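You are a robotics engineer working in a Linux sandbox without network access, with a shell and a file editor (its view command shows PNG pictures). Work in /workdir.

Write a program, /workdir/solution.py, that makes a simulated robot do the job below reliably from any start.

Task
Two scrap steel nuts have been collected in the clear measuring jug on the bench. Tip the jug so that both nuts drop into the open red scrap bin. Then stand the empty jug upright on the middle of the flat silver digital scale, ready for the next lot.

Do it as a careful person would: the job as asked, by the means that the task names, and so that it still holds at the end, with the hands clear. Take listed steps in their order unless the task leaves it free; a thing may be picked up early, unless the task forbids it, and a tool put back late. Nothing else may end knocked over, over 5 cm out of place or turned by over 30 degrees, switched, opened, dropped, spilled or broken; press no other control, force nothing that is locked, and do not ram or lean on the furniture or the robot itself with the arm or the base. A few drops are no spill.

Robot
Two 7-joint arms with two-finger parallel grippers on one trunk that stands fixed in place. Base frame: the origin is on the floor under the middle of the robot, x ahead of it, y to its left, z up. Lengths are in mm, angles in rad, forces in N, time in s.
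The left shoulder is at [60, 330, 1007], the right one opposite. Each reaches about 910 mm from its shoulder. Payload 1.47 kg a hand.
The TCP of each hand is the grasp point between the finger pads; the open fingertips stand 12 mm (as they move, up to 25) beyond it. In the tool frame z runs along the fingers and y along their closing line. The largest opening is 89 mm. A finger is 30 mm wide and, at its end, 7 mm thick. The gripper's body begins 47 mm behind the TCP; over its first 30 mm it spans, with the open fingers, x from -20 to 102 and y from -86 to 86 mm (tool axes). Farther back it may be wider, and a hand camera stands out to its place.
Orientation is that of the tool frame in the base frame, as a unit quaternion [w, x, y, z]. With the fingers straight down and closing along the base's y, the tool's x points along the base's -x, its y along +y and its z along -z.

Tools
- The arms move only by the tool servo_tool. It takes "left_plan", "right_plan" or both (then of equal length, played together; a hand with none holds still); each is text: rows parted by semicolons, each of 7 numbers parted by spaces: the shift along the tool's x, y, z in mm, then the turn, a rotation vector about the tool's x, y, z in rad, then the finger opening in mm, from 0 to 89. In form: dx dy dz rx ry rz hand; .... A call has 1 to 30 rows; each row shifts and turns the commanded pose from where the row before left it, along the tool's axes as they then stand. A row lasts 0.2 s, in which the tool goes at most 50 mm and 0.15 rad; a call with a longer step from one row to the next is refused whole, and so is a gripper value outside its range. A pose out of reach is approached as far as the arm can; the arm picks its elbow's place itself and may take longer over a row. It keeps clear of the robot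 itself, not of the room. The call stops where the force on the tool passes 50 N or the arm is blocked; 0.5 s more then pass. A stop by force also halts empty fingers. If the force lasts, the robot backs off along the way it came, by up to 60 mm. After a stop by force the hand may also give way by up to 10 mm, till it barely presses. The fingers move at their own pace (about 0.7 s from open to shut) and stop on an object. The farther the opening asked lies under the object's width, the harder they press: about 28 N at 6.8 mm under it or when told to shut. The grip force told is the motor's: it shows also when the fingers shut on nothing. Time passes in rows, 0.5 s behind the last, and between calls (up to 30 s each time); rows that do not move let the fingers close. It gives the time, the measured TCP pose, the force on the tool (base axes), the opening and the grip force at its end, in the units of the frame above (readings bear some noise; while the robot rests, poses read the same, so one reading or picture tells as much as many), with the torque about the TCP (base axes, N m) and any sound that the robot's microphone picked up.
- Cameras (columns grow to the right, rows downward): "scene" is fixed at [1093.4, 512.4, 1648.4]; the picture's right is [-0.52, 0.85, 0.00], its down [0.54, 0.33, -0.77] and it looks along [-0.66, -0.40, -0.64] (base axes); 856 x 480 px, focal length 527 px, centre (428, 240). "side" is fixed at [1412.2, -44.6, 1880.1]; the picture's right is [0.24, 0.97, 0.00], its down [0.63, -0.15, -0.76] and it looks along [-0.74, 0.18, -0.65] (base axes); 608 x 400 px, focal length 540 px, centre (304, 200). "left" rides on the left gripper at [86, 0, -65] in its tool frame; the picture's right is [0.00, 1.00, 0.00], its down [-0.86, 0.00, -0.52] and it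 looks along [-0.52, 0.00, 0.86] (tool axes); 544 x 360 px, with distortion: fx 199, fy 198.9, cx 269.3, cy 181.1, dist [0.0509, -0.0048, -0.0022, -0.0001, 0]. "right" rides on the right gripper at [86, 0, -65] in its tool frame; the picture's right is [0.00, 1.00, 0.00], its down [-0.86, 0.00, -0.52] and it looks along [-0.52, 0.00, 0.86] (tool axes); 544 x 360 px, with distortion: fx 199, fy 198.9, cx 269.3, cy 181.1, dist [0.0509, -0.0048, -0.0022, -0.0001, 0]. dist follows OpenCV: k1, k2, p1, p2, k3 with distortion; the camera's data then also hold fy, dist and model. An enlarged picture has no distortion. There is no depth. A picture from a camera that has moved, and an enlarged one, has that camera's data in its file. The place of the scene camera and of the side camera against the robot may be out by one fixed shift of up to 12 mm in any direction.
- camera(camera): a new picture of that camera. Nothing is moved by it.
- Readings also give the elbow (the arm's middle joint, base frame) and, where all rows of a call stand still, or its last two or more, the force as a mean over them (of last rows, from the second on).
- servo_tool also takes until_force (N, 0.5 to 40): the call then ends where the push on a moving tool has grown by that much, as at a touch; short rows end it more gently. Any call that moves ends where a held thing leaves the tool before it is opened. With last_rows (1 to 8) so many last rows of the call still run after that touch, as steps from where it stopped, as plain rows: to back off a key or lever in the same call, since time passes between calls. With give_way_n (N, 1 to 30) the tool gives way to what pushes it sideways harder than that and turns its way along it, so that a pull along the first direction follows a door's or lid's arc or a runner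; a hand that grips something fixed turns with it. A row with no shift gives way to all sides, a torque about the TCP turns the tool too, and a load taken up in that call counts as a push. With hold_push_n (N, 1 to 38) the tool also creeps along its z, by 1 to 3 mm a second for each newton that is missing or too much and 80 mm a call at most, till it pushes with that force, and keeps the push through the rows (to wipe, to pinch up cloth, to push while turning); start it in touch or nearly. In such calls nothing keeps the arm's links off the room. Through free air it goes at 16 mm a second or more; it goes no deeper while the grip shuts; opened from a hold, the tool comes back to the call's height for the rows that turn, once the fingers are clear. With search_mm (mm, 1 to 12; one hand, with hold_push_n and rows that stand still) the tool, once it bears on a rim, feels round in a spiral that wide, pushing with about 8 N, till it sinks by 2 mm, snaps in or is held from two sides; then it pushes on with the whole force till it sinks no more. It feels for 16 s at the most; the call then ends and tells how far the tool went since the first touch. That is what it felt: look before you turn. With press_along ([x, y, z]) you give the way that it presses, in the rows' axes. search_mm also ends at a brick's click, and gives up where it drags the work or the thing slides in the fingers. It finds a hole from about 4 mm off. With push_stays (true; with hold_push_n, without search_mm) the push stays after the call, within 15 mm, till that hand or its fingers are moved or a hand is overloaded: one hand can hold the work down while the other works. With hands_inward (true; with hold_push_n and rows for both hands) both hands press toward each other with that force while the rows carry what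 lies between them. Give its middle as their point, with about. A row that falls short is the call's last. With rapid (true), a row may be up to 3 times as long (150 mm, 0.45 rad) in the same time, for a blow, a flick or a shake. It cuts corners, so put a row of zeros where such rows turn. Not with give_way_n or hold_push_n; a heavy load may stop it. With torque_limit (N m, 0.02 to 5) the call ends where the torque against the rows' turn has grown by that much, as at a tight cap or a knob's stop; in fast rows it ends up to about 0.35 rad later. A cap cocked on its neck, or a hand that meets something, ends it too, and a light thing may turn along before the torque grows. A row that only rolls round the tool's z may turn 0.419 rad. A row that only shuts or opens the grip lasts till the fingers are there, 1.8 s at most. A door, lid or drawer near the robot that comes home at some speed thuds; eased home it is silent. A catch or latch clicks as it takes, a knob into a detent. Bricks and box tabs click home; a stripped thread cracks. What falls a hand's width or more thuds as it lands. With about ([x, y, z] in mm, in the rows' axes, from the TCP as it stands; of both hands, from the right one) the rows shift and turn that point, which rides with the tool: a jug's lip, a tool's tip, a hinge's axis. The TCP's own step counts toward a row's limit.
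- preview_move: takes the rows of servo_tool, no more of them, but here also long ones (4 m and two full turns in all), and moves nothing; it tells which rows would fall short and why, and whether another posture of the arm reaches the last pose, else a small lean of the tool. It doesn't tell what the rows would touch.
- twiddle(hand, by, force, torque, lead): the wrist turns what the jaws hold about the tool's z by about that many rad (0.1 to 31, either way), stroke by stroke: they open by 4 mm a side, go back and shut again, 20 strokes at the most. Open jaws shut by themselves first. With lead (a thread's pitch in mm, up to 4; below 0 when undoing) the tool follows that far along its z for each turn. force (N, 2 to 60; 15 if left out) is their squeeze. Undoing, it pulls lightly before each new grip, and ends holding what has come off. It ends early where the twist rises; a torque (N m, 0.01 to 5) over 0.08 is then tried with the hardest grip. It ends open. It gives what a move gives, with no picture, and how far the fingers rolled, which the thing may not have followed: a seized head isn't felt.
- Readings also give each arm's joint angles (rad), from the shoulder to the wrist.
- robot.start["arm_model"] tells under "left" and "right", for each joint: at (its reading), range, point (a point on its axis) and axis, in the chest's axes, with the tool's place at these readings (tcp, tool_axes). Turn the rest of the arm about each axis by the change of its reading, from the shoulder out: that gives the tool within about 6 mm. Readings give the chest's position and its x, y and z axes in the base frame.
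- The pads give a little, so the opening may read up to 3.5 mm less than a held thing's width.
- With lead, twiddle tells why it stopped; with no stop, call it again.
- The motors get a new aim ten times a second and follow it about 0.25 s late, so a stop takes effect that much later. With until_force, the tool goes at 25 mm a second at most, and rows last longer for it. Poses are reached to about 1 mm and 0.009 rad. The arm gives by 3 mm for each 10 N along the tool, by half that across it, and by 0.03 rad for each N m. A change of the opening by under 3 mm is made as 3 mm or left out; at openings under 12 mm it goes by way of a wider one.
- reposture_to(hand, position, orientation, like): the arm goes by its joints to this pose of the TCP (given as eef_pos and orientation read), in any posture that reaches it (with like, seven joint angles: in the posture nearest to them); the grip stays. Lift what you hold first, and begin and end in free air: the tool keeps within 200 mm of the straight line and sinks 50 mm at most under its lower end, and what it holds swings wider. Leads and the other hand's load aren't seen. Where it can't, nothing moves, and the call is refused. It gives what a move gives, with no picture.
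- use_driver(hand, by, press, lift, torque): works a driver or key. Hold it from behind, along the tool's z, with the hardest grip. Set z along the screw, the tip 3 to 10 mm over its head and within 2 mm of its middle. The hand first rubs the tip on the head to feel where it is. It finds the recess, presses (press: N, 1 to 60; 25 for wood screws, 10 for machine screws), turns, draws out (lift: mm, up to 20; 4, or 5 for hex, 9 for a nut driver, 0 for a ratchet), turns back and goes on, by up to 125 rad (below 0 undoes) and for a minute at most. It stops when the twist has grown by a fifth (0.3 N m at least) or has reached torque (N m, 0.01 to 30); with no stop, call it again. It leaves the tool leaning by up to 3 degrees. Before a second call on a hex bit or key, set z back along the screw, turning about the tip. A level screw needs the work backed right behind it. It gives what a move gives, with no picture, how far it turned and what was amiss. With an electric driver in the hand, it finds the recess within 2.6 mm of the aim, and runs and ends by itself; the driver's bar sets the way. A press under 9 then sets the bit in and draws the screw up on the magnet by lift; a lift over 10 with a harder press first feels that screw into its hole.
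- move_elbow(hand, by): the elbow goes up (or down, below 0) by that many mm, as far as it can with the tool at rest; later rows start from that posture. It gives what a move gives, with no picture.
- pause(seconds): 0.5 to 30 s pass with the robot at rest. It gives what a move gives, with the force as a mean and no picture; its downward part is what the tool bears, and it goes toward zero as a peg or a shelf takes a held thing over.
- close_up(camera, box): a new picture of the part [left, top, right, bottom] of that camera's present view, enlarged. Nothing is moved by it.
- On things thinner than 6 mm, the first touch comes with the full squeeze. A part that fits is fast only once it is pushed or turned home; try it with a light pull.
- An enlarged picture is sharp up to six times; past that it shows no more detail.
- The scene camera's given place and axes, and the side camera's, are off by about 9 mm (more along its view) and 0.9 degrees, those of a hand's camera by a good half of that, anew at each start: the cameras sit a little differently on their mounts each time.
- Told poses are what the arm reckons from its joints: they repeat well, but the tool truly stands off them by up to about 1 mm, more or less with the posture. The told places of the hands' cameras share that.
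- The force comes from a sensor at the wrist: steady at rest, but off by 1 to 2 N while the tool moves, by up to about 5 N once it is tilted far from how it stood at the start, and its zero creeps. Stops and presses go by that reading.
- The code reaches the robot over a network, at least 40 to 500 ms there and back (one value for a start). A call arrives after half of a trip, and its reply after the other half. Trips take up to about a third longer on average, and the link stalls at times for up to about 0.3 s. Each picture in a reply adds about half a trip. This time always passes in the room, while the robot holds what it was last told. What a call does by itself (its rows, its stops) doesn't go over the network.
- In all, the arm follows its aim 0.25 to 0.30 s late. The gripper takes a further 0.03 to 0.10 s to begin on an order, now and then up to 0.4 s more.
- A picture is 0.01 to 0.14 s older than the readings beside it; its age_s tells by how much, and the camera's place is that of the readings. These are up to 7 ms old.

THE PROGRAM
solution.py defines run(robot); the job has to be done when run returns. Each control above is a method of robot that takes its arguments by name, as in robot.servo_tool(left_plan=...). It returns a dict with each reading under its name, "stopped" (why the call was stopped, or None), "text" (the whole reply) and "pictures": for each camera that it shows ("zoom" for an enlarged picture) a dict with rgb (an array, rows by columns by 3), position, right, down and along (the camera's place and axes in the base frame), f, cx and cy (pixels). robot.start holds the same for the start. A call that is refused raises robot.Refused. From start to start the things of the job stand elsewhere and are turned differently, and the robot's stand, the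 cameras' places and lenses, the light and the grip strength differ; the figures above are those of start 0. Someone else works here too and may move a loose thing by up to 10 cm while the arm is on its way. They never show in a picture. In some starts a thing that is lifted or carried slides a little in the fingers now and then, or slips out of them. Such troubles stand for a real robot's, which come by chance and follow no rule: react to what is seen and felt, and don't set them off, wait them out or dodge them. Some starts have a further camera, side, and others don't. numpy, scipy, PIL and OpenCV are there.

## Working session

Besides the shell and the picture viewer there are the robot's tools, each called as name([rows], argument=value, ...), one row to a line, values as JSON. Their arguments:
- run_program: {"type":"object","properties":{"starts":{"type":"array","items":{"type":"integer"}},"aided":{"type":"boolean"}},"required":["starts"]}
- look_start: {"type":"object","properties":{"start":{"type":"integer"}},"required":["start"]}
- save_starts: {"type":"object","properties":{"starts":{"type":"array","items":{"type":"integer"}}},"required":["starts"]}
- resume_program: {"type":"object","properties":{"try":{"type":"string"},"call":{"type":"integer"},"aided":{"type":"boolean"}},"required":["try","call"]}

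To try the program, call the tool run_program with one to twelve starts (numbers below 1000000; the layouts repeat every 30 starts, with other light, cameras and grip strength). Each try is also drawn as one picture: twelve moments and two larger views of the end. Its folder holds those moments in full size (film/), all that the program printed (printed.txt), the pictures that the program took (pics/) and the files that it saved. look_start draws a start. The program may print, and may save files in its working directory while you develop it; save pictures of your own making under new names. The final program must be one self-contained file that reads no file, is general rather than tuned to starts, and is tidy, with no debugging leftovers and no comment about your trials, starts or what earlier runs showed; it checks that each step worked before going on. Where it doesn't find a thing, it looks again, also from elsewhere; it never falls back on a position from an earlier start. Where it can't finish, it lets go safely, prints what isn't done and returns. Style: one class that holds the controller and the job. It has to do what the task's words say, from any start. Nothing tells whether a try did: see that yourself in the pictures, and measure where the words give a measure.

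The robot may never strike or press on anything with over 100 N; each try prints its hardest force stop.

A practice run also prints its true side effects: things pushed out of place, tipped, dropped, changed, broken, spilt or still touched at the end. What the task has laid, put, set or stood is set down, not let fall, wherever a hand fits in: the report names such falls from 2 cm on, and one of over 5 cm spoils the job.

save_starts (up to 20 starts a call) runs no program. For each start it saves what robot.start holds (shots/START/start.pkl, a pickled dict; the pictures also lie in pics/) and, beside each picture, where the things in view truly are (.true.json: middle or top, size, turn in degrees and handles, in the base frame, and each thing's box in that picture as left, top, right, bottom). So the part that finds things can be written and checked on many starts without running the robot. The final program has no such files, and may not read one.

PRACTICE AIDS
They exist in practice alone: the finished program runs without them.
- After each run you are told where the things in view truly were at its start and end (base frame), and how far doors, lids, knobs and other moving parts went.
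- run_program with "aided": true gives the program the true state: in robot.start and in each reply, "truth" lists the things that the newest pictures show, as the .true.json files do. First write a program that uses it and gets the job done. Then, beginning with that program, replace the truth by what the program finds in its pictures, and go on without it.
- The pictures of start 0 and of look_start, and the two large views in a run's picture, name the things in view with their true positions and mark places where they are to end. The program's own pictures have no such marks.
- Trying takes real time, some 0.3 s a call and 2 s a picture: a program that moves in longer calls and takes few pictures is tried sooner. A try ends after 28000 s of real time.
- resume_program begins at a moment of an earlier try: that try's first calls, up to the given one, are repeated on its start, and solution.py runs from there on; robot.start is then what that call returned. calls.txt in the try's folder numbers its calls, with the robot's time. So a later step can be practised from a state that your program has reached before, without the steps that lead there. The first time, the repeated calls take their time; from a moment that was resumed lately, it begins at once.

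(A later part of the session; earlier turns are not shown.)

run_program(starts=[175,176,177,178,179,180,181,182,183,184])

```text
start 175: the program ran to its end; ended at 103 s after 62 calls; force stops 0; side effects: none; picture: runs/047_start175/film.png
truly, at the start (base frame, mm): measuring jug middle [635.0, 292.0, 922.0], turned 180.0 degrees; scrap bin middle [627.0, 110.0, 912.0], turned 77.0 degrees; M16 nut middle [630.0, 292.0, 860.0], turned -90.0 degrees; M16 nut middle [670.0, 292.0, 860.0], turned -90.0 degrees; kitchen scale pan top [658.0, -118.0, 868.0], turned -90.0 degrees; kitchen scale tare button middle [554.0, -173.0, 869.0], slid to -0.0 (shut 0.0, open 2.0)
truly, at the end (base frame, mm): measuring jug middle [653.0, -130.0, 940.0], turned -144.0 degrees; scrap bin middle [627.0, 110.0, 912.0], turned 77.0 degrees; M16 nut middle [571.0, 120.0, 860.0], turned -3.0 degrees; M16 nut middle [685.0, 79.0, 866.0], turned -63.0 degrees; kitchen scale pan top [658.0, -118.0, 868.0], turned -90.0 degrees; kitchen scale middle [640.0, -118.0, 859.0], turned -90.0 degrees; kitchen scale tare button middle [554.0, -173.0, 869.0], slid to -0.0 (shut 0.0, open 2.0); left bench drawer middle [697.0, 117.0, 734.0], slid to 0.0 (shut 0.0, open 400.0)
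truly, parts that move: kitchen scale tare button slides from 0 (shut) to 2 (open) mm: -0 at the start, -0 to -0 on the way, -0 at the end; left bench drawer slides from 0 (shut) to 400 (open) mm: 0 at the start, 0 to 0 on the way, 0 at the end
Both nuts lie in the bin.
The jug stands on the scale.

start 176: the program ran to its end; ended at 107 s after 59 calls; force stops 0; side effects: none; picture: runs/047_start176/film.png
truly, at the start (base frame, mm): measuring jug middle [635.0, 199.0, 922.0], turned 180.0 degrees; scrap bin middle [721.0, -26.0, 912.0], turned 96.0 degrees; M16 nut middle [630.0, 199.0, 860.0], turned -90.0 degrees; M16 nut middle [670.0, 199.0, 860.0], turned -90.0 degrees; kitchen scale pan top [658.0, -211.0, 868.0], turned -90.0 degrees
truly, at the end (base frame, mm): measuring jug middle [647.0, -214.0, 940.0], turned -141.0 degrees; scrap bin middle [722.0, -24.0, 912.0], turned 96.0 degrees; M16 nut middle [634.0, -65.0, 866.0], turned 127.0 degrees; M16 nut middle [768.0, -18.0, 866.0], turned 52.0 degrees; kitchen scale pan top [658.0, -211.0, 868.0], turned -90.0 degrees; kitchen scale middle [640.0, -211.0, 859.0], turned -90.0 degrees; small bronze bush middle [820.0, -241.0, 871.0], turned -90.0 degrees; kitchen scale tare button middle [554.0, -266.0, 869.0], slid to -0.0 (shut 0.0, open 2.0); small bronze bush middle [870.0, -241.0, 871.0], turned -70.0 degrees; blue bush tray middle [845.0, -281.0, 865.0], turned -90.0 degrees
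truly, parts that move: kitchen scale tare button slides from 0 (shut) to 2 (open) mm: -0 at the start, -0 to -0 on the way, -0 at the end; left bench drawer slides from 0 (shut) to 400 (open) mm: 0 at the start, 0 to 0 on the way, 0 at the end; right bench drawer slides from 0 (shut) to 400 (open) mm: 0 at the start, 0 to 0 on the way, 0 at the end
Both nuts lie in the bin.
The jug stands on the scale.

start 177: the program ran to its end; ended at 107 s after 62 calls; force stops 0; side effects: none; picture: runs/047_start177/film.png
truly, at the start (base frame, mm): measuring jug middle [635.0, 394.0, 922.0], turned 180.0 degrees; scrap bin middle [721.0, 209.0, 912.0], turned 91.0 degrees; M16 nut middle [630.0, 394.0, 860.0], turned -90.0 degrees; M16 nut middle [670.0, 394.0, 860.0], turned -90.0 degrees; kitchen scale pan top [658.0, -16.0, 868.0], turned -90.0 degrees
truly, at the end (base frame, mm): measuring jug middle [649.0, -23.0, 940.0], turned -129.0 degrees; scrap bin middle [720.0, 209.0, 912.0], turned 91.0 degrees; M16 nut middle [665.0, 205.0, 860.0], turned 164.0 degrees; M16 nut middle [625.0, 232.0, 866.0], turned 2.0 degrees; kitchen scale pan top [658.0, -16.0, 868.0], turned -90.0 degrees; kitchen scale middle [640.0, -16.0, 859.0], turned -90.0 degrees; small bronze bush middle [820.0, -46.0, 871.0], turned -90.0 degrees; kitchen scale tare button middle [554.0, -71.0, 869.0], slid to -0.0 (shut 0.0, open 2.0); left bench drawer middle [697.0, 167.0, 734.0], slid to 0.0 (shut 0.0, open 400.0); small bronze bush middle [870.0, -46.0, 871.0], turned -70.0 degrees
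truly, parts that move: kitchen scale tare button slides from 0 (shut) to 2 (open) mm: -0 at the start, -0 to -0 on the way, -0 at the end; left bench drawer slides from 0 (shut) to 400 (open) mm: 0 at the start, 0 to 0 on the way, 0 at the end
Both nuts lie in the bin.
The jug stands on the scale.

start 178: the program ran to its end; ended at 106 s after 65 calls; force stops 0; side effects: none; picture: runs/047_start178/film.png
truly, at the start (base frame, mm): measuring jug middle [635.0, 453.0, 922.0], turned 180.0 degrees; scrap bin middle [615.0, 260.0, 912.0], turned 88.0 degrees; M16 nut middle [630.0, 453.0, 860.0], turned -90.0 degrees; M16 nut middle [670.0, 453.0, 860.0], turned -90.0 degrees; kitchen scale pan top [658.0, 43.0, 868.0], turned -90.0 degrees; kitchen scale tare button middle [554.0, -12.0, 869.0], slid to -0.0 (shut 0.0, open 2.0)
truly, at the end (base frame, mm): measuring jug middle [650.0, 28.0, 940.0], turned -127.0 degrees; scrap bin middle [615.0, 260.0, 912.0], turned 88.0 degrees; M16 nut middle [557.0, 303.0, 860.0], turned -35.0 degrees; M16 nut middle [655.0, 292.0, 866.0], turned 157.0 degrees; kitchen scale pan top [658.0, 43.0, 868.0], turned -90.0 degrees; kitchen scale middle [640.0, 43.0, 859.0], turned -90.0 degrees; kitchen scale tare button middle [554.0, -12.0, 869.0], slid to -0.0 (shut 0.0, open 2.0)
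truly, parts that move: kitchen scale tare button slides from 0 (shut) to 2 (open) mm: -0 at the start, -0 to -0 on the way, -0 at the end; left bench drawer slides from 0 (shut) to 400 (open) mm: 0 at the start, 0 to 0 on the way, 0 at the end
Both nuts lie in the bin.
The jug stands on the scale.

start 179: the program ran to its end; ended at 101 s after 63 calls; force stops 0; side effects: none; picture: runs/047_start179/film.png
truly, at the start (base frame, mm): measuring jug middle [635.0, 334.0, 922.0], turned 180.0 degrees; scrap bin middle [768.0, 133.0, 912.0], turned 108.0 degrees; M16 nut middle [630.0, 334.0, 860.0], turned -90.0 degrees; M16 nut middle [670.0, 334.0, 860.0], turned -90.0 degrees; kitchen scale pan top [658.0, -76.0, 868.0], turned -90.0 degrees
truly, at the end (base frame, mm): measuring jug middle [647.0, -83.0, 940.0], turned -134.0 degrees; scrap bin middle [771.0, 134.0, 912.0], turned 107.0 degrees; M16 nut middle [844.0, 185.0, 860.0], turned 26.0 degrees; M16 nut middle [764.0, 166.0, 866.0], turned -123.0 degrees; kitchen scale pan top [658.0, -76.0, 868.0], turned -90.0 degrees; kitchen scale middle [640.0, -76.0, 859.0], turned -90.0 degrees; small bronze bush middle [820.0, -106.0, 871.0], turned -90.0 degrees; small bronze bush middle [870.0, -106.0, 871.0], turned -70.0 degrees; left bench drawer middle [697.0, 117.0, 734.0], slid to 0.0 (shut 0.0, open 400.0); blue bush tray middle [845.0, -146.0, 865.0], turned -90.0 degrees; kitchen scale tare button middle [554.0, -131.0, 869.0], slid to -0.0 (shut 0.0, open 2.0)
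truly, parts that move: kitchen scale tare button slides from 0 (shut) to 2 (open) mm: -0 at the start, -0 to -0 on the way, -0 at the end; left bench drawer slides from 0 (shut) to 400 (open) mm: 0 at the start, 0 to 0 on the way, 0 at the end
Both nuts lie in the bin.
The jug stands on the scale.

start 180: the program ran to its end; ended at 122 s after 62 calls; force stops 0; side effects: none; picture: runs/047_start180/film.png
truly, at the start (base frame, mm): measuring jug middle [635.0, 411.0, 922.0], turned 180.0 degrees; scrap bin middle [735.0, 187.0, 912.0], turned -91.0 degrees; M16 nut middle [630.0, 411.0, 860.0], turned -90.0 degrees; M16 nut middle [670.0, 411.0, 860.0], turned -90.0 degrees; kitchen scale pan top [658.0, 1.0, 868.0], turned -90.0 degrees; kitchen scale tare button middle [554.0, -54.0, 869.0], slid to -0.0 (shut 0.0, open 2.0)
truly, at the end (base frame, mm): measuring jug middle [648.0, -4.0, 940.0], turned -130.0 degrees; scrap bin middle [735.0, 187.0, 912.0], turned -91.0 degrees; M16 nut middle [789.0, 160.0, 860.0], turned -31.0 degrees; M16 nut middle [774.0, 225.0, 860.0], turned -36.0 degrees; kitchen scale pan top [658.0, 1.0, 868.0], turned -90.0 degrees; kitchen scale middle [640.0, 1.0, 859.0], turned -90.0 degrees; small bronze bush middle [820.0, -29.0, 871.0], turned -90.0 degrees; kitchen scale tare button middle [554.0, -54.0, 869.0], slid to -0.0 (shut 0.0, open 2.0); small bronze bush middle [870.0, -29.0, 871.0], turned -70.0 degrees; blue bush tray middle [845.0, -69.0, 865.0], turned -90.0 degrees; large bronze bush middle [820.0, -104.0, 871.0], turned -50.0 degrees; left bench drawer middle [697.0, 117.0, 734.0], slid to 0.0 (shut 0.0, open 400.0)
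truly, parts that move: kitchen scale tare button slides from 0 (shut) to 2 (open) mm: -0 at the start, -0 to -0 on the way, -0 at the end; left bench drawer slides from 0 (shut) to 400 (open) mm: 0 at the start, 0 to 0 on the way, 0 at the end
Both nuts lie in the bin.
The jug stands on the scale.

start 181: the program ran to its end; ended at 102 s after 62 calls; force stops 0; side effects: none; picture: runs/047_start181/film.png
truly, at the start (base frame, mm): measuring jug middle [685.0, 353.0, 922.0], turned 180.0 degrees; scrap bin middle [683.0, 157.0, 912.0], turned 93.0 degrees; M16 nut middle [680.0, 353.0, 860.0], turned -90.0 degrees; M16 nut middle [720.0, 353.0, 860.0], turned -90.0 degrees; kitchen scale pan top [708.0, -57.0, 868.0], turned -90.0 degrees; kitchen scale tare button middle [604.0, -112.0, 869.0], slid to -0.0 (shut 0.0, open 2.0); kitchen scale middle [690.0, -57.0, 859.0], turned -90.0 degrees
truly, at the end (base frame, mm): measuring jug middle [699.0, -68.0, 940.0], turned -130.0 degrees; scrap bin middle [683.0, 157.0, 912.0], turned 93.0 degrees; M16 nut middle [723.0, 196.0, 860.0], turned -127.0 degrees; M16 nut middle [591.0, 170.0, 860.0], turned -140.0 degrees; kitchen scale pan top [708.0, -57.0, 868.0], turned -90.0 degrees; kitchen scale middle [690.0, -57.0, 859.0], turned -90.0 degrees; kitchen scale tare button middle [604.0, -112.0, 869.0], slid to -0.0 (shut 0.0, open 2.0); left bench drawer middle [747.0, 167.0, 734.0], slid to 0.0 (shut 0.0, open 400.0)
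truly, parts that move: kitchen scale tare button slides from 0 (shut) to 2 (open) mm: -0 at the start, -0 to -0 on the way, -0 at the end; left bench drawer slides from 0 (shut) to 400 (open) mm: 0 at the start, 0 to 0 on the way, 0 at the end
Both nuts lie in the bin.
The jug stands on the scale.

start 182: the program ran to its end; ended at 95 s after 59 calls; force stops 0; side effects: none; picture: runs/047_start182/film.png
truly, at the start (base frame, mm): measuring jug middle [635.0, 205.0, 922.0], turned 180.0 degrees; scrap bin middle [724.0, 43.0, 912.0], turned -89.0 degrees; M16 nut middle [630.0, 205.0, 860.0], turned -90.0 degrees; M16 nut middle [670.0, 205.0, 860.0], turned -90.0 degrees; kitchen scale pan top [658.0, -205.0, 868.0], turned -90.0 degrees; kitchen scale tare button middle [554.0, -260.0, 869.0], slid to -0.0 (shut 0.0, open 2.0)
truly, at the end (base frame, mm): measuring jug middle [646.0, -213.0, 940.0], turned -143.0 degrees; scrap bin middle [724.0, 44.0, 912.0], turned -89.0 degrees; M16 nut middle [682.0, 36.0, 860.0], turned -161.0 degrees; M16 nut middle [715.0, 88.0, 866.0], turned 46.0 degrees; kitchen scale pan top [658.0, -205.0, 868.0], turned -90.0 degrees; kitchen scale middle [640.0, -205.0, 859.0], turned -90.0 degrees; left bench drawer middle [697.0, 117.0, 734.0], slid to 0.0 (shut 0.0, open 400.0); small bronze bush middle [820.0, -235.0, 871.0], turned -90.0 degrees
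truly, parts that move: kitchen scale tare button slides from 0 (shut) to 2 (open) mm: -0 at the start, -0 to -0 on the way, -0 at the end; left bench drawer slides from 0 (shut) to 400 (open) mm: 0 at the start, 0 to 0 on the way, 0 at the end; right bench drawer slides from 0 (shut) to 400 (open) mm: 0 at the start, 0 to 0 on the way, 0 at the end
Both nuts lie in the bin.
The jug stands on the scale.

start 183: the program ran to its end; ended at 118 s after 62 calls; force stops 0; side effects: none; picture: runs/047_start183/film.png
truly, at the start (base frame, mm): measuring jug middle [635.0, 421.0, 922.0], turned 180.0 degrees; scrap bin middle [680.0, 265.0, 912.0], turned -89.0 degrees; M16 nut middle [630.0, 421.0, 860.0], turned -90.0 degrees; M16 nut middle [670.0, 421.0, 860.0], turned -90.0 degrees; kitchen scale pan top [658.0, 11.0, 868.0], turned -90.0 degrees; kitchen scale tare button middle [554.0, -44.0, 869.0], slid to -0.0 (shut 0.0, open 2.0)
truly, at the end (base frame, mm): measuring jug middle [648.0, 2.0, 940.0], turned -129.0 degrees; scrap bin middle [680.0, 264.0, 912.0], turned -88.0 degrees; M16 nut middle [699.0, 316.0, 860.0], turned 148.0 degrees; M16 nut middle [628.0, 272.0, 860.0], turned -30.0 degrees; kitchen scale pan top [658.0, 11.0, 868.0], turned -90.0 degrees; kitchen scale middle [640.0, 11.0, 859.0], turned -90.0 degrees; kitchen scale tare button middle [554.0, -44.0, 869.0], slid to -0.0 (shut 0.0, open 2.0)
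truly, parts that move: kitchen scale tare button slides from 0 (shut) to 2 (open) mm: -0 at the start, -0 to -0 on the way, -0 at the end; left bench drawer slides from 0 (shut) to 400 (open) mm: 0 at the start, 0 to 0 on the way, 0 at the end
Both nuts lie in the bin.
The jug stands on the scale.

start 184: the program ran to its end; ended at 106 s after 62 calls; force stops 0; side effects: none; picture: runs/047_start184/film.png
truly, at the start (base frame, mm): measuring jug middle [635.0, 407.0, 922.0], turned 180.0 degrees; scrap bin middle [700.0, 197.0, 912.0], turned -90.0 degrees; M16 nut middle [630.0, 407.0, 860.0], turned -90.0 degrees; M16 nut middle [670.0, 407.0, 860.0], turned -90.0 degrees; kitchen scale pan top [658.0, -3.0, 868.0], turned -90.0 degrees; kitchen scale tare button middle [554.0, -58.0, 869.0], slid to -0.0 (shut 0.0, open 2.0)
truly, at the end (base frame, mm): measuring jug middle [647.0, -18.0, 940.0], turned -130.0 degrees; scrap bin middle [700.0, 198.0, 912.0], turned -90.0 degrees; M16 nut middle [738.0, 218.0, 860.0], turned 62.0 degrees; M16 nut middle [742.0, 147.0, 866.0], turned -111.0 degrees; kitchen scale pan top [658.0, -3.0, 868.0], turned -90.0 degrees; kitchen scale middle [640.0, -3.0, 859.0], turned -90.0 degrees; kitchen scale tare button middle [554.0, -58.0, 869.0], slid to -0.0 (shut 0.0, open 2.0); small bronze bush middle [820.0, -33.0, 871.0], turned -90.0 degrees; small bronze bush middle [870.0, -33.0, 871.0], turned -70.0 degrees; left bench drawer middle [697.0, 117.0, 734.0], slid to 0.0 (shut 0.0, open 400.0)
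truly, parts that move: kitchen scale tare button slides from 0 (shut) to 2 (open) mm: -0 at the start, -0 to -0 on the way, -0 at the end; left bench drawer slides from 0 (shut) to 400 (open) mm: 0 at the start, 0 to 0 on the way, 0 at the end
Both nuts lie in the bin.
The jug stands on the scale.
```

run_program(starts=[185,186,187,188,189,190,191,192,193,194])

```text
start 185: the program ran to its end; ended at 113 s after 59 calls; force stops 0; side effects: none; picture: runs/048_start185/film.png
truly, at the start (base frame, mm): measuring jug middle [635.0, 173.0, 922.0], turned 180.0 degrees; scrap bin middle [722.0, -13.0, 912.0], turned 74.0 degrees; M16 nut middle [630.0, 173.0, 860.0], turned -90.0 degrees; M16 nut middle [670.0, 173.0, 860.0], turned -90.0 degrees; kitchen scale pan top [658.0, -237.0, 868.0], turned -90.0 degrees; kitchen scale tare button middle [554.0, -292.0, 869.0], slid to -0.0 (shut 0.0, open 2.0)
truly, at the end (base frame, mm): measuring jug middle [645.0, -243.0, 940.0], turned -143.0 degrees; scrap bin middle [723.0, -12.0, 912.0], turned 74.0 degrees; M16 nut middle [752.0, 0.0, 866.0], turned 44.0 degrees; M16 nut middle [654.0, -17.0, 860.0], turned 17.0 degrees; kitchen scale pan top [658.0, -237.0, 868.0], turned -90.0 degrees; kitchen scale middle [640.0, -237.0, 859.0], turned -90.0 degrees; small bronze bush middle [820.0, -267.0, 871.0], turned -90.0 degrees; kitchen scale tare button middle [554.0, -292.0, 869.0], slid to -0.0 (shut 0.0, open 2.0); small bronze bush middle [870.0, -267.0, 871.0], turned -70.0 degrees
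truly, parts that move: kitchen scale tare button slides from 0 (shut) to 2 (open) mm: -0 at the start, -0 to -0 on the way, -0 at the end; left bench drawer slides from 0 (shut) to 400 (open) mm: 0 at the start, 0 to 0 on the way, 0 at the end; right bench drawer slides from 0 (shut) to 400 (open) mm: 0 at the start, 0 to 0 on the way, 0 at the end
Both nuts lie in the bin.
The jug stands on the scale.

start 186: the program ran to its end; ended at 99 s after 59 calls; force stops 0; side effects: none; picture: runs/048_start186/film.png
truly, at the start (base frame, mm): measuring jug middle [487.0, 129.0, 922.0], turned -135.0 degrees; scrap bin middle [704.0, 99.0, 912.0], turned -49.0 degrees; M16 nut middle [483.0, 125.0, 860.0], turned -45.0 degrees; M16 nut middle [511.0, 153.0, 860.0], turned -45.0 degrees; kitchen scale pan top [793.0, -145.0, 868.0], turned -45.0 degrees
truly, at the end (base frame, mm): measuring jug middle [780.0, -136.0, 940.0], turned 154.0 degrees; scrap bin middle [705.0, 98.0, 912.0], turned -49.0 degrees; M16 nut middle [702.0, 15.0, 866.0], turned 28.0 degrees; M16 nut middle [741.0, 120.0, 860.0], turned -17.0 degrees; kitchen scale pan top [793.0, -145.0, 868.0], turned -45.0 degrees; kitchen scale middle [780.0, -158.0, 859.0], turned -45.0 degrees; small bronze bush middle [928.0, -52.0, 871.0], turned -45.0 degrees; small bronze bush middle [964.0, -16.0, 871.0], turned -25.0 degrees
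truly, parts that move: kitchen scale tare button slides from 0 (shut) to 2 (open) mm: -0 at the start, -0 to -0 on the way, -0 at the end; left bench drawer slides from 0 (shut) to 400 (open) mm: 0 at the start, 0 to 0 on the way, 0 at the end
Both nuts lie in the bin.
The jug stands on the scale.

start 187: the program ran to its end; ended at 114 s after 62 calls; force stops 0; side effects: none; picture: runs/048_start187/film.png
truly, at the start (base frame, mm): measuring jug middle [635.0, 456.0, 922.0], turned 180.0 degrees; scrap bin middle [663.0, 246.0, 912.0], turned -95.0 degrees; M16 nut middle [630.0, 456.0, 860.0], turned -90.0 degrees; M16 nut middle [670.0, 456.0, 860.0], turned -90.0 degrees; kitchen scale pan top [658.0, 46.0, 868.0], turned -90.0 degrees
truly, at the end (base frame, mm): measuring jug middle [652.0, 35.0, 940.0], turned -125.0 degrees; scrap bin middle [664.0, 250.0, 912.0], turned -94.0 degrees; M16 nut middle [685.0, 235.0, 866.0], turned -140.0 degrees; M16 nut middle [633.0, 195.0, 866.0], turned 141.0 degrees; kitchen scale pan top [658.0, 46.0, 868.0], turned -90.0 degrees; kitchen scale middle [640.0, 46.0, 859.0], turned -90.0 degrees; kitchen scale tare button middle [554.0, -9.0, 869.0], slid to -0.0 (shut 0.0, open 2.0); small bronze bush middle [820.0, 16.0, 871.0], turned -90.0 degrees
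truly, parts that move: kitchen scale tare button slides from 0 (shut) to 2 (open) mm: -0 at the start, -0 to -0 on the way, -0 at the end; left bench drawer slides from 0 (shut) to 400 (open) mm: 0 at the start, 0 to 0 on the way, 0 at the end
Both nuts lie in the bin.
The jug stands on the scale.

start 188: the program ran to its end; ended at 128 s after 62 calls; force stops 0; side effects: none; picture: runs/048_start188/film.png
truly, at the start (base frame, mm): measuring jug middle [635.0, 378.0, 922.0], turned 180.0 degrees; scrap bin middle [695.0, 181.0, 912.0], turned -70.0 degrees; M16 nut middle [630.0, 378.0, 860.0], turned -90.0 degrees; M16 nut middle [670.0, 378.0, 860.0], turned -90.0 degrees; kitchen scale pan top [658.0, -32.0, 868.0], turned -90.0 degrees; kitchen scale tare button middle [554.0, -87.0, 869.0], slid to -0.0 (shut 0.0, open 2.0)
truly, at the end (base frame, mm): measuring jug middle [645.0, -42.0, 940.0], turned -132.0 degrees; scrap bin middle [695.0, 181.0, 912.0], turned -70.0 degrees; M16 nut middle [758.0, 146.0, 860.0], turned 11.0 degrees; M16 nut middle [750.0, 193.0, 860.0], turned -108.0 degrees; kitchen scale pan top [658.0, -32.0, 868.0], turned -90.0 degrees; kitchen scale middle [640.0, -32.0, 859.0], turned -90.0 degrees; kitchen scale tare button middle [554.0, -87.0, 869.0], slid to -0.0 (shut 0.0, open 2.0); small bronze bush middle [820.0, -62.0, 871.0], turned -90.0 degrees; left bench drawer middle [697.0, 117.0, 734.0], slid to 0.0 (shut 0.0, open 400.0)
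truly, parts that move: kitchen scale tare button slides from 0 (shut) to 2 (open) mm: -0 at the start, -0 to -0 on the way, -0 at the end; left bench drawer slides from 0 (shut) to 400 (open) mm: 0 at the start, 0 to 0 on the way, 0 at the end
Both nuts lie in the bin.
The jug stands on the scale.

start 189: the program ran to its end; ended at 94 s after 61 calls; force stops 0; side effects: none; picture: runs/048_start189/film.png
truly, at the start (base frame, mm): measuring jug middle [635.0, 288.0, 922.0], turned 180.0 degrees; scrap bin middle [636.0, 90.0, 912.0], turned 72.0 degrees; M16 nut middle [630.0, 288.0, 860.0], turned -90.0 degrees; M16 nut middle [670.0, 288.0, 860.0], turned -90.0 degrees; kitchen scale pan top [658.0, -122.0, 868.0], turned -90.0 degrees
truly, at the end (base frame, mm): measuring jug middle [646.0, -129.0, 940.0], turned -135.0 degrees; scrap bin middle [637.0, 91.0, 912.0], turned 72.0 degrees; M16 nut middle [736.0, 83.0, 866.0], turned -84.0 degrees; M16 nut middle [700.0, 72.0, 866.0], turned 54.0 degrees; kitchen scale pan top [658.0, -122.0, 868.0], turned -90.0 degrees; kitchen scale middle [640.0, -122.0, 859.0], turned -90.0 degrees; kitchen scale tare button middle [554.0, -177.0, 869.0], slid to -0.0 (shut 0.0, open 2.0); left bench drawer middle [697.0, 117.0, 734.0], slid to 0.0 (shut 0.0, open 400.0)
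truly, parts that move: kitchen scale tare button slides from 0 (shut) to 2 (open) mm: -0 at the start, -0 to -0 on the way, -0 at the end; left bench drawer slides from 0 (shut) to 400 (open) mm: 0 at the start, 0 to 0 on the way, 0 at the end
Both nuts lie in the bin.
The jug stands on the scale.

start 190: the program ran to its end; ended at 123 s after 62 calls; force stops 0; side effects: none; picture: runs/048_start190/film.png
truly, at the start (base frame, mm): measuring jug middle [635.0, 435.0, 922.0], turned 180.0 degrees; scrap bin middle [722.0, 237.0, 912.0], turned -98.0 degrees; M16 nut middle [630.0, 435.0, 860.0], turned -90.0 degrees; M16 nut middle [670.0, 435.0, 860.0], turned -90.0 degrees; kitchen scale pan top [658.0, 25.0, 868.0], turned -90.0 degrees; kitchen scale tare button middle [554.0, -30.0, 869.0], slid to -0.0 (shut 0.0, open 2.0)
truly, at the end (base frame, mm): measuring jug middle [648.0, 13.0, 940.0], turned -127.0 degrees; scrap bin middle [723.0, 237.0, 912.0], turned -98.0 degrees; M16 nut middle [755.0, 276.0, 860.0], turned 54.0 degrees; M16 nut middle [711.0, 184.0, 866.0], turned 169.0 degrees; kitchen scale pan top [658.0, 25.0, 868.0], turned -90.0 degrees; kitchen scale middle [640.0, 25.0, 859.0], turned -90.0 degrees; small bronze bush middle [820.0, -5.0, 871.0], turned -90.0 degrees; kitchen scale tare button middle [554.0, -30.0, 869.0], slid to -0.0 (shut 0.0, open 2.0); small bronze bush middle [870.0, -5.0, 871.0], turned -70.0 degrees; left bench drawer middle [697.0, 167.0, 734.0], slid to 0.0 (shut 0.0, open 400.0)
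truly, parts that move: kitchen scale tare button slides from 0 (shut) to 2 (open) mm: -0 at the start, -0 to -0 on the way, -0 at the end; left bench drawer slides from 0 (shut) to 400 (open) mm: 0 at the start, 0 to 0 on the way, 0 at the end
Both nuts lie in the bin.
The jug stands on the scale.

start 191: the program ran to its end; ended at 100 s after 62 calls; force stops 0; side effects: none; picture: runs/048_start191/film.png
truly, at the start (base frame, mm): measuring jug middle [635.0, 293.0, 922.0], turned 180.0 degrees; scrap bin middle [672.0, 115.0, 912.0], turned 77.0 degrees; M16 nut middle [630.0, 293.0, 860.0], turned -90.0 degrees; M16 nut middle [670.0, 293.0, 860.0], turned -90.0 degrees; kitchen scale pan top [658.0, -117.0, 868.0], turned -90.0 degrees
truly, at the end (base frame, mm): measuring jug middle [651.0, -126.0, 940.0], turned -137.0 degrees; scrap bin middle [671.0, 115.0, 912.0], turned 77.0 degrees; M16 nut middle [646.0, 172.0, 860.0], turned 146.0 degrees; M16 nut middle [738.0, 56.0, 860.0], turned -87.0 degrees; kitchen scale pan top [658.0, -117.0, 868.0], turned -90.0 degrees; kitchen scale middle [640.0, -117.0, 859.0], turned -90.0 degrees; kitchen scale tare button middle [554.0, -172.0, 869.0], slid to -0.0 (shut 0.0, open 2.0); left bench drawer middle [697.0, 117.0, 734.0], slid to 0.0 (shut 0.0, open 400.0); small bronze bush middle [820.0, -147.0, 871.0], turned -90.0 degrees
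truly, parts that move: kitchen scale tare button slides from 0 (shut) to 2 (open) mm: -0 at the start, -0 to -0 on the way, -0 at the end; left bench drawer slides from 0 (shut) to 400 (open) mm: 0 at the start, 0 to 0 on the way, 0 at the end
Both nuts lie in the bin.
The jug stands on the scale.

start 192: the program ran to its end; ended at 109 s after 59 calls; force stops 0; side effects: none; picture: runs/048_start192/film.png
truly, at the start (base frame, mm): measuring jug middle [635.0, 193.0, 922.0], turned 180.0 degrees; scrap bin middle [674.0, -4.0, 912.0], turned -103.0 degrees; M16 nut middle [630.0, 193.0, 860.0], turned -90.0 degrees; M16 nut middle [670.0, 193.0, 860.0], turned -90.0 degrees; kitchen scale pan top [658.0, -217.0, 868.0], turned -90.0 degrees; kitchen scale tare button middle [554.0, -272.0, 869.0], slid to -0.0 (shut 0.0, open 2.0)
truly, at the end (base frame, mm): measuring jug middle [648.0, -223.0, 940.0], turned -138.0 degrees; scrap bin middle [676.0, -5.0, 912.0], turned -103.0 degrees; M16 nut middle [585.0, -15.0, 866.0], turned 15.0 degrees; M16 nut middle [767.0, -41.0, 867.0], turned -53.0 degrees; kitchen scale pan top [658.0, -217.0, 868.0], turned -90.0 degrees; kitchen scale middle [640.0, -217.0, 859.0], turned -90.0 degrees; kitchen scale tare button middle [554.0, -272.0, 869.0], slid to -0.0 (shut 0.0, open 2.0); small bronze bush middle [820.0, -247.0, 871.0], turned -90.0 degrees
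truly, parts that move: kitchen scale tare button slides from 0 (shut) to 2 (open) mm: -0 at the start, -0 to -0 on the way, -0 at the end; left bench drawer slides from 0 (shut) to 400 (open) mm: 0 at the start, 0 to 0 on the way, 0 at the end
Both nuts lie in the bin.
The jug stands on the scale.

start 193: the program ran to its end; ended at 104 s after 62 calls; force stops 0; side effects: none; picture: runs/048_start193/film.png
truly, at the start (base frame, mm): measuring jug middle [635.0, 349.0, 922.0], turned 180.0 degrees; scrap bin middle [605.0, 149.0, 912.0], turned 91.0 degrees; M16 nut middle [630.0, 349.0, 860.0], turned -90.0 degrees; M16 nut middle [670.0, 349.0, 860.0], turned -90.0 degrees; kitchen scale pan top [658.0, -61.0, 868.0], turned -90.0 degrees; kitchen scale tare button middle [554.0, -116.0, 869.0], slid to -0.0 (shut 0.0, open 2.0)
truly, at the end (base frame, mm): measuring jug middle [651.0, -72.0, 940.0], turned -123.0 degrees; scrap bin middle [608.0, 149.0, 912.0], turned 91.0 degrees; M16 nut middle [670.0, 205.0, 860.0], turned 33.0 degrees; M16 nut middle [602.0, 183.0, 860.0], turned -17.0 degrees; kitchen scale pan top [658.0, -61.0, 868.0], turned -90.0 degrees; kitchen scale middle [640.0, -61.0, 859.0], turned -90.0 degrees; kitchen scale tare button middle [554.0, -116.0, 869.0], slid to -0.0 (shut 0.0, open 2.0)
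truly, parts that move: kitchen scale tare button slides from 0 (shut) to 2 (open) mm: -0 at the start, -0 to -0 on the way, -0 at the end; left bench drawer slides from 0 (shut) to 400 (open) mm: 0 at the start, 0 to 0 on the way, 0 at the end
Both nuts lie in the bin.
The jug stands on the scale.

start 194: the program ran to its end; ended at 108 s after 59 calls; force stops 0; side effects: none; picture: runs/048_start194/film.png
truly, at the start (base frame, mm): measuring jug middle [685.0, 254.0, 922.0], turned 180.0 degrees; scrap bin middle [711.0, 68.0, 912.0], turned 105.0 degrees; M16 nut middle [680.0, 254.0, 860.0], turned -90.0 degrees; M16 nut middle [720.0, 254.0, 860.0], turned -90.0 degrees; kitchen scale pan top [708.0, -156.0, 868.0], turned -90.0 degrees
truly, at the end (base frame, mm): measuring jug middle [695.0, -164.0, 940.0], turned -137.0 degrees; scrap bin middle [711.0, 68.0, 912.0], turned 105.0 degrees; M16 nut middle [675.0, 101.0, 860.0], turned 152.0 degrees; M16 nut middle [764.0, 33.0, 866.0], turned -66.0 degrees; kitchen scale pan top [708.0, -156.0, 868.0], turned -90.0 degrees; kitchen scale middle [690.0, -156.0, 859.0], turned -90.0 degrees; kitchen scale tare button middle [604.0, -211.0, 869.0], slid to -0.0 (shut 0.0, open 2.0); left bench drawer middle [747.0, 67.0, 734.0], slid to 0.0 (shut 0.0, open 400.0); small bronze bush middle [870.0, -186.0, 871.0], turned -90.0 degrees
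truly, parts that move: kitchen scale tare button slides from 0 (shut) to 2 (open) mm: -0 at the start, -0 to -0 on the way, -0 at the end; left bench drawer slides from 0 (shut) to 400 (open) mm: 0 at the start, 0 to 0 on the way, 0 at the end
Both nuts lie in the bin.
The jug stands on the scale.
```

run_program(starts=[195,196,197,198,199,200,201,202,203,204])

```text
start 195: the program ran to its end; ended at 99 s after 62 calls; force stops 0; side effects: none; picture: runs/049_start195/film.png
truly, at the start (base frame, mm): measuring jug middle [685.0, 452.0, 922.0], turned 180.0 degrees; scrap bin middle [750.0, 242.0, 912.0], turned -90.0 degrees; M16 nut middle [680.0, 452.0, 860.0], turned -90.0 degrees; M16 nut middle [720.0, 452.0, 860.0], turned -90.0 degrees; kitchen scale pan top [708.0, 42.0, 868.0], turned -90.0 degrees; kitchen scale tare button middle [604.0, -13.0, 869.0], slid to -0.0 (shut 0.0, open 2.0); kitchen scale middle [690.0, 42.0, 859.0], turned -90.0 degrees
truly, at the end (base frame, mm): measuring jug middle [703.0, 26.0, 940.0], turned -115.0 degrees; scrap bin middle [753.0, 244.0, 912.0], turned -90.0 degrees; M16 nut middle [748.0, 298.0, 860.0], turned -12.0 degrees; M16 nut middle [831.0, 296.0, 860.0], turned -179.0 degrees; kitchen scale pan top [708.0, 42.0, 868.0], turned -90.0 degrees; kitchen scale middle [690.0, 42.0, 859.0], turned -90.0 degrees; kitchen scale tare button middle [604.0, -13.0, 869.0], slid to -0.0 (shut 0.0, open 2.0); small bronze bush middle [870.0, 12.0, 871.0], turned -90.0 degrees; small bronze bush middle [920.0, 12.0, 871.0], turned -70.0 degrees; left bench drawer middle [747.0, 167.0, 734.0], slid to 0.0 (shut 0.0, open 400.0)
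truly, parts that move: kitchen scale tare button slides from 0 (shut) to 2 (open) mm: -0 at the start, -0 to -0 on the way, -0 at the end; left bench drawer slides from 0 (shut) to 400 (open) mm: 0 at the start, 0 to 0 on the way, 0 at the end
Both nuts lie in the bin.
The jug stands on the scale.

start 196: the program ran to its end; ended at 150 s after 91 calls; force stops 0; side effects: none; picture: runs/049_start196/film.png
truly, at the start (base frame, mm): measuring jug middle [685.0, 239.0, 922.0], turned 180.0 degrees; scrap bin middle [812.0, 50.0, 912.0], turned -113.0 degrees; M16 nut middle [680.0, 239.0, 860.0], turned -90.0 degrees; M16 nut middle [720.0, 239.0, 860.0], turned -90.0 degrees; kitchen scale pan top [708.0, -171.0, 868.0], turned -90.0 degrees; kitchen scale tare button middle [604.0, -226.0, 869.0], slid to -0.0 (shut 0.0, open 2.0)
truly, at the end (base frame, mm): measuring jug middle [696.0, -182.0, 940.0], turned -141.0 degrees; scrap bin middle [813.0, 51.0, 912.0], turned -113.0 degrees; M16 nut middle [771.0, 123.0, 860.0], turned -86.0 degrees; M16 nut middle [817.0, 101.0, 860.0], turned 26.0 degrees; kitchen scale pan top [708.0, -171.0, 868.0], turned -90.0 degrees; kitchen scale middle [690.0, -171.0, 859.0], turned -90.0 degrees; small bronze bush middle [870.0, -201.0, 871.0], turned -90.0 degrees; small bronze bush middle [920.0, -201.0, 871.0], turned -70.0 degrees; left bench drawer middle [747.0, 67.0, 734.0], slid to 0.0 (shut 0.0, open 400.0)
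truly, parts that move: kitchen scale tare button slides from 0 (shut) to 2 (open) mm: -0 at the start, -0 to -0 on the way, -0 at the end; left bench drawer slides from 0 (shut) to 400 (open) mm: 0 at the start, 0 to 0 on the way, 0 at the end; right bench drawer slides from 0 (shut) to 400 (open) mm: 0 at the start, 0 to 0 on the way, 0 at the end
Trouble: the jug stands 11 mm off the middle of the scale
Both nuts lie in the bin.
The jug stands on the scale.

start 197: the program ran to its end; ended at 100 s after 59 calls; force stops 0; side effects: none; picture: runs/049_start197/film.png
truly, at the start (base frame, mm): measuring jug middle [727.0, 200.0, 922.0], turned 180.0 degrees; scrap bin middle [685.0, 7.0, 912.0], turned -112.0 degrees; M16 nut middle [722.0, 200.0, 860.0], turned -90.0 degrees; M16 nut middle [762.0, 200.0, 860.0], turned -90.0 degrees; kitchen scale pan top [750.0, -210.0, 868.0], turned -90.0 degrees
truly, at the end (base frame, mm): measuring jug middle [743.0, -217.0, 940.0], turned -137.0 degrees; scrap bin middle [685.0, 7.0, 912.0], turned -113.0 degrees; M16 nut middle [744.0, -60.0, 866.0], turned -96.0 degrees; M16 nut middle [745.0, -38.0, 869.0], turned 159.0 degrees; kitchen scale pan top [750.0, -210.0, 868.0], turned -90.0 degrees; kitchen scale middle [732.0, -210.0, 859.0], turned -90.0 degrees; kitchen scale tare button middle [646.0, -265.0, 869.0], slid to -0.0 (shut 0.0, open 2.0); left bench drawer middle [747.0, 67.0, 734.0], slid to 0.0 (shut 0.0, open 400.0)
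truly, parts that move: kitchen scale tare button slides from 0 (shut) to 2 (open) mm: -0 at the start, -0 to -0 on the way, -0 at the end; left bench drawer slides from 0 (shut) to 400 (open) mm: 0 at the start, 0 to 0 on the way, 0 at the end; right bench drawer slides from 0 (shut) to 400 (open) mm: 0 at the start, 0 to 0 on the way, 0 at the end
Both nuts lie in the bin.
The jug stands on the scale.

start 198: the program ran to its end; ended at 122 s after 69 calls; force stops 0; side effects: none; picture: runs/049_start198/film.png
truly, at the start (base frame, mm): measuring jug middle [635.0, 338.0, 922.0], turned 180.0 degrees; scrap bin middle [753.0, 155.0, 912.0], turned -89.0 degrees; M16 nut middle [630.0, 338.0, 860.0], turned -90.0 degrees; M16 nut middle [670.0, 338.0, 860.0], turned -90.0 degrees; kitchen scale pan top [658.0, -72.0, 868.0], turned -90.0 degrees; kitchen scale tare button middle [554.0, -127.0, 869.0], slid to -0.0 (shut 0.0, open 2.0)
truly, at the end (base frame, mm): measuring jug middle [649.0, -80.0, 940.0], turned -135.0 degrees; scrap bin middle [753.0, 156.0, 912.0], turned -88.0 degrees; M16 nut middle [688.0, 112.0, 860.0], turned -162.0 degrees; M16 nut middle [728.0, 152.0, 860.0], turned -30.0 degrees; kitchen scale pan top [658.0, -72.0, 868.0], turned -90.0 degrees; kitchen scale middle [640.0, -72.0, 859.0], turned -90.0 degrees; small bronze bush middle [820.0, -102.0, 871.0], turned -90.0 degrees; small bronze bush middle [870.0, -102.0, 871.0], turned -70.0 degrees; kitchen scale tare button middle [554.0, -127.0, 869.0], slid to -0.0 (shut 0.0, open 2.0); left bench drawer middle [697.0, 117.0, 734.0], slid to 0.0 (shut 0.0, open 400.0)
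truly, parts that move: kitchen scale tare button slides from 0 (shut) to 2 (open) mm: -0 at the start, -0 to -0 on the way, -0 at the end; left bench drawer slides from 0 (shut) to 400 (open) mm: 0 at the start, 0 to 0 on the way, 0 at the end
Both nuts lie in the bin.
The jug stands on the scale.

start 199: the program ran to its end; ended at 124 s after 62 calls; force stops 0; side effects: none; picture: runs/049_start199/film.png
truly, at the start (base frame, mm): measuring jug middle [685.0, 323.0, 922.0], turned 180.0 degrees; scrap bin middle [725.0, 86.0, 912.0], turned 90.0 degrees; M16 nut middle [680.0, 323.0, 860.0], turned -90.0 degrees; M16 nut middle [720.0, 323.0, 860.0], turned -90.0 degrees; kitchen scale pan top [708.0, -87.0, 868.0], turned -90.0 degrees
truly, at the end (base frame, mm): measuring jug middle [702.0, -93.0, 940.0], turned -126.0 degrees; scrap bin middle [725.0, 85.0, 912.0], turned 90.0 degrees; M16 nut middle [647.0, 87.0, 866.0], turned -7.0 degrees; M16 nut middle [741.0, 63.0, 860.0], turned 73.0 degrees; kitchen scale pan top [708.0, -87.0, 868.0], turned -90.0 degrees; kitchen scale middle [690.0, -87.0, 859.0], turned -90.0 degrees; kitchen scale tare button middle [604.0, -142.0, 869.0], slid to -0.0 (shut 0.0, open 2.0); small bronze bush middle [870.0, -117.0, 871.0], turned -90.0 degrees; small bronze bush middle [920.0, -117.0, 871.0], turned -70.0 degrees; left bench drawer middle [747.0, 117.0, 734.0], slid to 0.0 (shut 0.0, open 400.0)
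truly, parts that move: kitchen scale tare button slides from 0 (shut) to 2 (open) mm: -0 at the start, -0 to -0 on the way, -0 at the end; left bench drawer slides from 0 (shut) to 400 (open) mm: 0 at the start, 0 to 0 on the way, 0 at the end
Both nuts lie in the bin.
The jug stands on the scale.

start 200: the program ran to its end; ended at 100 s after 59 calls; force stops 0; side effects: none; picture: runs/049_start200/film.png
truly, at the start (base frame, mm): measuring jug middle [635.0, 199.0, 922.0], turned 180.0 degrees; scrap bin middle [700.0, -11.0, 912.0], turned -90.0 degrees; M16 nut middle [630.0, 199.0, 860.0], turned -90.0 degrees; M16 nut middle [670.0, 199.0, 860.0], turned -90.0 degrees; kitchen scale pan top [658.0, -211.0, 868.0], turned -90.0 degrees; kitchen scale tare button middle [554.0, -266.0, 869.0], slid to -0.0 (shut 0.0, open 2.0)
truly, at the end (base frame, mm): measuring jug middle [651.0, -224.0, 940.0], turned -145.0 degrees; scrap bin middle [701.0, -11.0, 912.0], turned -90.0 degrees; M16 nut middle [788.0, -52.0, 866.0], turned 111.0 degrees; M16 nut middle [735.0, -34.0, 866.0], turned 44.0 degrees; kitchen scale pan top [658.0, -211.0, 868.0], turned -90.0 degrees; kitchen scale middle [640.0, -211.0, 859.0], turned -90.0 degrees; small bronze bush middle [820.0, -241.0, 871.0], turned -90.0 degrees; kitchen scale tare button middle [554.0, -266.0, 869.0], slid to -0.0 (shut 0.0, open 2.0); small bronze bush middle [870.0, -241.0, 871.0], turned -70.0 degrees
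truly, parts that move: kitchen scale tare button slides from 0 (shut) to 2 (open) mm: -0 at the start, -0 to -0 on the way, -0 at the end; left bench drawer slides from 0 (shut) to 400 (open) mm: 0 at the start, 0 to 0 on the way, 0 at the end; right bench drawer slides from 0 (shut) to 400 (open) mm: 0 at the start, 0 to 0 on the way, 0 at the end
Both nuts lie in the bin.
The jug stands on the scale.

start 201: the program ran to its end; ended at 122 s after 65 calls; force stops 0; side effects: none; picture: runs/049_start201/film.png
truly, at the start (base frame, mm): measuring jug middle [685.0, 422.0, 922.0], turned 180.0 degrees; scrap bin middle [722.0, 254.0, 912.0], turned -101.0 degrees; M16 nut middle [680.0, 422.0, 860.0], turned -90.0 degrees; M16 nut middle [720.0, 422.0, 860.0], turned -90.0 degrees; kitchen scale pan top [708.0, 12.0, 868.0], turned -90.0 degrees
truly, at the end (base frame, mm): measuring jug middle [705.0, -2.0, 940.0], turned -124.0 degrees; scrap bin middle [723.0, 255.0, 912.0], turned -100.0 degrees; M16 nut middle [726.0, 287.0, 860.0], turned 148.0 degrees; M16 nut middle [813.0, 281.0, 860.0], turned -177.0 degrees; kitchen scale pan top [708.0, 12.0, 868.0], turned -90.0 degrees; kitchen scale middle [690.0, 12.0, 859.0], turned -90.0 degrees; kitchen scale tare button middle [604.0, -43.0, 869.0], slid to -0.0 (shut 0.0, open 2.0); small bronze bush middle [870.0, -18.0, 871.0], turned -90.0 degrees
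truly, parts that move: kitchen scale tare button slides from 0 (shut) to 2 (open) mm: -0 at the start, -0 to -0 on the way, -0 at the end; left bench drawer slides from 0 (shut) to 400 (open) mm: 0 at the start, 0 to 0 on the way, 0 at the end
Both nuts lie in the bin.
The jug stands on the scale.

start 202: the program ran to its end; ended at 106 s after 62 calls; force stops 0; side effects: none; picture: runs/049_start202/film.png
truly, at the start (base frame, mm): measuring jug middle [635.0, 357.0, 922.0], turned 180.0 degrees; scrap bin middle [694.0, 188.0, 912.0], turned 83.0 degrees; M16 nut middle [630.0, 357.0, 860.0], turned -90.0 degrees; M16 nut middle [670.0, 357.0, 860.0], turned -90.0 degrees; kitchen scale pan top [658.0, -53.0, 868.0], turned -90.0 degrees; kitchen scale tare button middle [554.0, -108.0, 869.0], slid to -0.0 (shut 0.0, open 2.0)
truly, at the end (base frame, mm): measuring jug middle [651.0, -63.0, 940.0], turned -133.0 degrees; scrap bin middle [694.0, 189.0, 912.0], turned 83.0 degrees; M16 nut middle [691.0, 132.0, 860.0], turned -7.0 degrees; M16 nut middle [749.0, 234.0, 860.0], turned 22.0 degrees; kitchen scale pan top [658.0, -53.0, 868.0], turned -90.0 degrees; kitchen scale middle [640.0, -53.0, 859.0], turned -90.0 degrees; kitchen scale tare button middle [554.0, -108.0, 869.0], slid to -0.0 (shut 0.0, open 2.0); left bench drawer middle [697.0, 117.0, 734.0], slid to 0.0 (shut 0.0, open 400.0); small bronze bush middle [820.0, -83.0, 871.0], turned -90.0 degrees
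truly, parts that move: kitchen scale tare button slides from 0 (shut) to 2 (open) mm: -0 at the start, -0 to -0 on the way, -0 at the end; left bench drawer slides from 0 (shut) to 400 (open) mm: 0 at the start, 0 to 0 on the way, 0 at the end
Both nuts lie in the bin.
The jug stands on the scale.

start 203: the program ran to its end; ended at 122 s after 62 calls; force stops 0; side effects: none; picture: runs/049_start203/film.png
truly, at the start (base frame, mm): measuring jug middle [635.0, 405.0, 922.0], turned 180.0 degrees; scrap bin middle [759.0, 205.0, 912.0], turned -100.0 degrees; M16 nut middle [630.0, 405.0, 860.0], turned -90.0 degrees; M16 nut middle [670.0, 405.0, 860.0], turned -90.0 degrees; kitchen scale pan top [658.0, -5.0, 868.0], turned -90.0 degrees; kitchen scale tare button middle [554.0, -60.0, 869.0], slid to -0.0 (shut 0.0, open 2.0); kitchen scale middle [640.0, -5.0, 859.0], turned -90.0 degrees
truly, at the end (base frame, mm): measuring jug middle [648.0, -17.0, 940.0], turned -127.0 degrees; scrap bin middle [760.0, 205.0, 912.0], turned -100.0 degrees; M16 nut middle [804.0, 253.0, 860.0], turned 161.0 degrees; M16 nut middle [823.0, 164.0, 866.0], turned 27.0 degrees; kitchen scale pan top [658.0, -5.0, 868.0], turned -90.0 degrees; kitchen scale middle [640.0, -5.0, 859.0], turned -90.0 degrees; small bronze bush middle [820.0, -35.0, 871.0], turned -90.0 degrees; small bronze bush middle [870.0, -35.0, 871.0], turned -70.0 degrees; left bench drawer middle [697.0, 167.0, 734.0], slid to 0.0 (shut 0.0, open 400.0); kitchen scale tare button middle [554.0, -60.0, 869.0], slid to -0.0 (shut 0.0, open 2.0)
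truly, parts that move: kitchen scale tare button slides from 0 (shut) to 2 (open) mm: -0 at the start, -0 to -0 on the way, -0 at the end; left bench drawer slides from 0 (shut) to 400 (open) mm: 0 at the start, 0 to 0 on the way, 0 at the end
Both nuts lie in the bin.
The jug stands on the scale.

start 204: the program ran to its end; ended at 108 s after 59 calls; force stops 0; side effects: none; picture: runs/049_start204/film.png
truly, at the start (base frame, mm): measuring jug middle [724.0, 250.0, 922.0], turned 180.0 degrees; scrap bin middle [675.0, 76.0, 912.0], turned 104.0 degrees; M16 nut middle [719.0, 250.0, 860.0], turned -90.0 degrees; M16 nut middle [759.0, 250.0, 860.0], turned -90.0 degrees; kitchen scale pan top [747.0, -160.0, 868.0], turned -90.0 degrees
truly, at the end (base frame, mm): measuring jug middle [736.0, -176.0, 940.0], turned -126.0 degrees; scrap bin middle [675.0, 77.0, 912.0], turned 105.0 degrees; M16 nut middle [607.0, 33.0, 860.0], turned 36.0 degrees; M16 nut middle [720.0, 130.0, 860.0], turned -77.0 degrees; kitchen scale pan top [747.0, -160.0, 868.0], turned -90.0 degrees; kitchen scale middle [729.0, -160.0, 859.0], turned -90.0 degrees; kitchen scale tare button middle [643.0, -215.0, 869.0], slid to -0.0 (shut 0.0, open 2.0); left bench drawer middle [697.0, 117.0, 734.0], slid to 0.0 (shut 0.0, open 400.0)
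truly, parts that move: kitchen scale tare button slides from 0 (shut) to 2 (open) mm: -0 at the start, -0 to -0 on the way, -0 at the end; left bench drawer slides from 0 (shut) to 400 (open) mm: 0 at the start, 0 to 0 on the way, 0 at the end; right bench drawer slides from 0 (shut) to 400 (open) mm: 0 at the start, 0 to 0 on the way, 0 at the end
Both nuts lie in the bin.
The jug stands on the scale.
```

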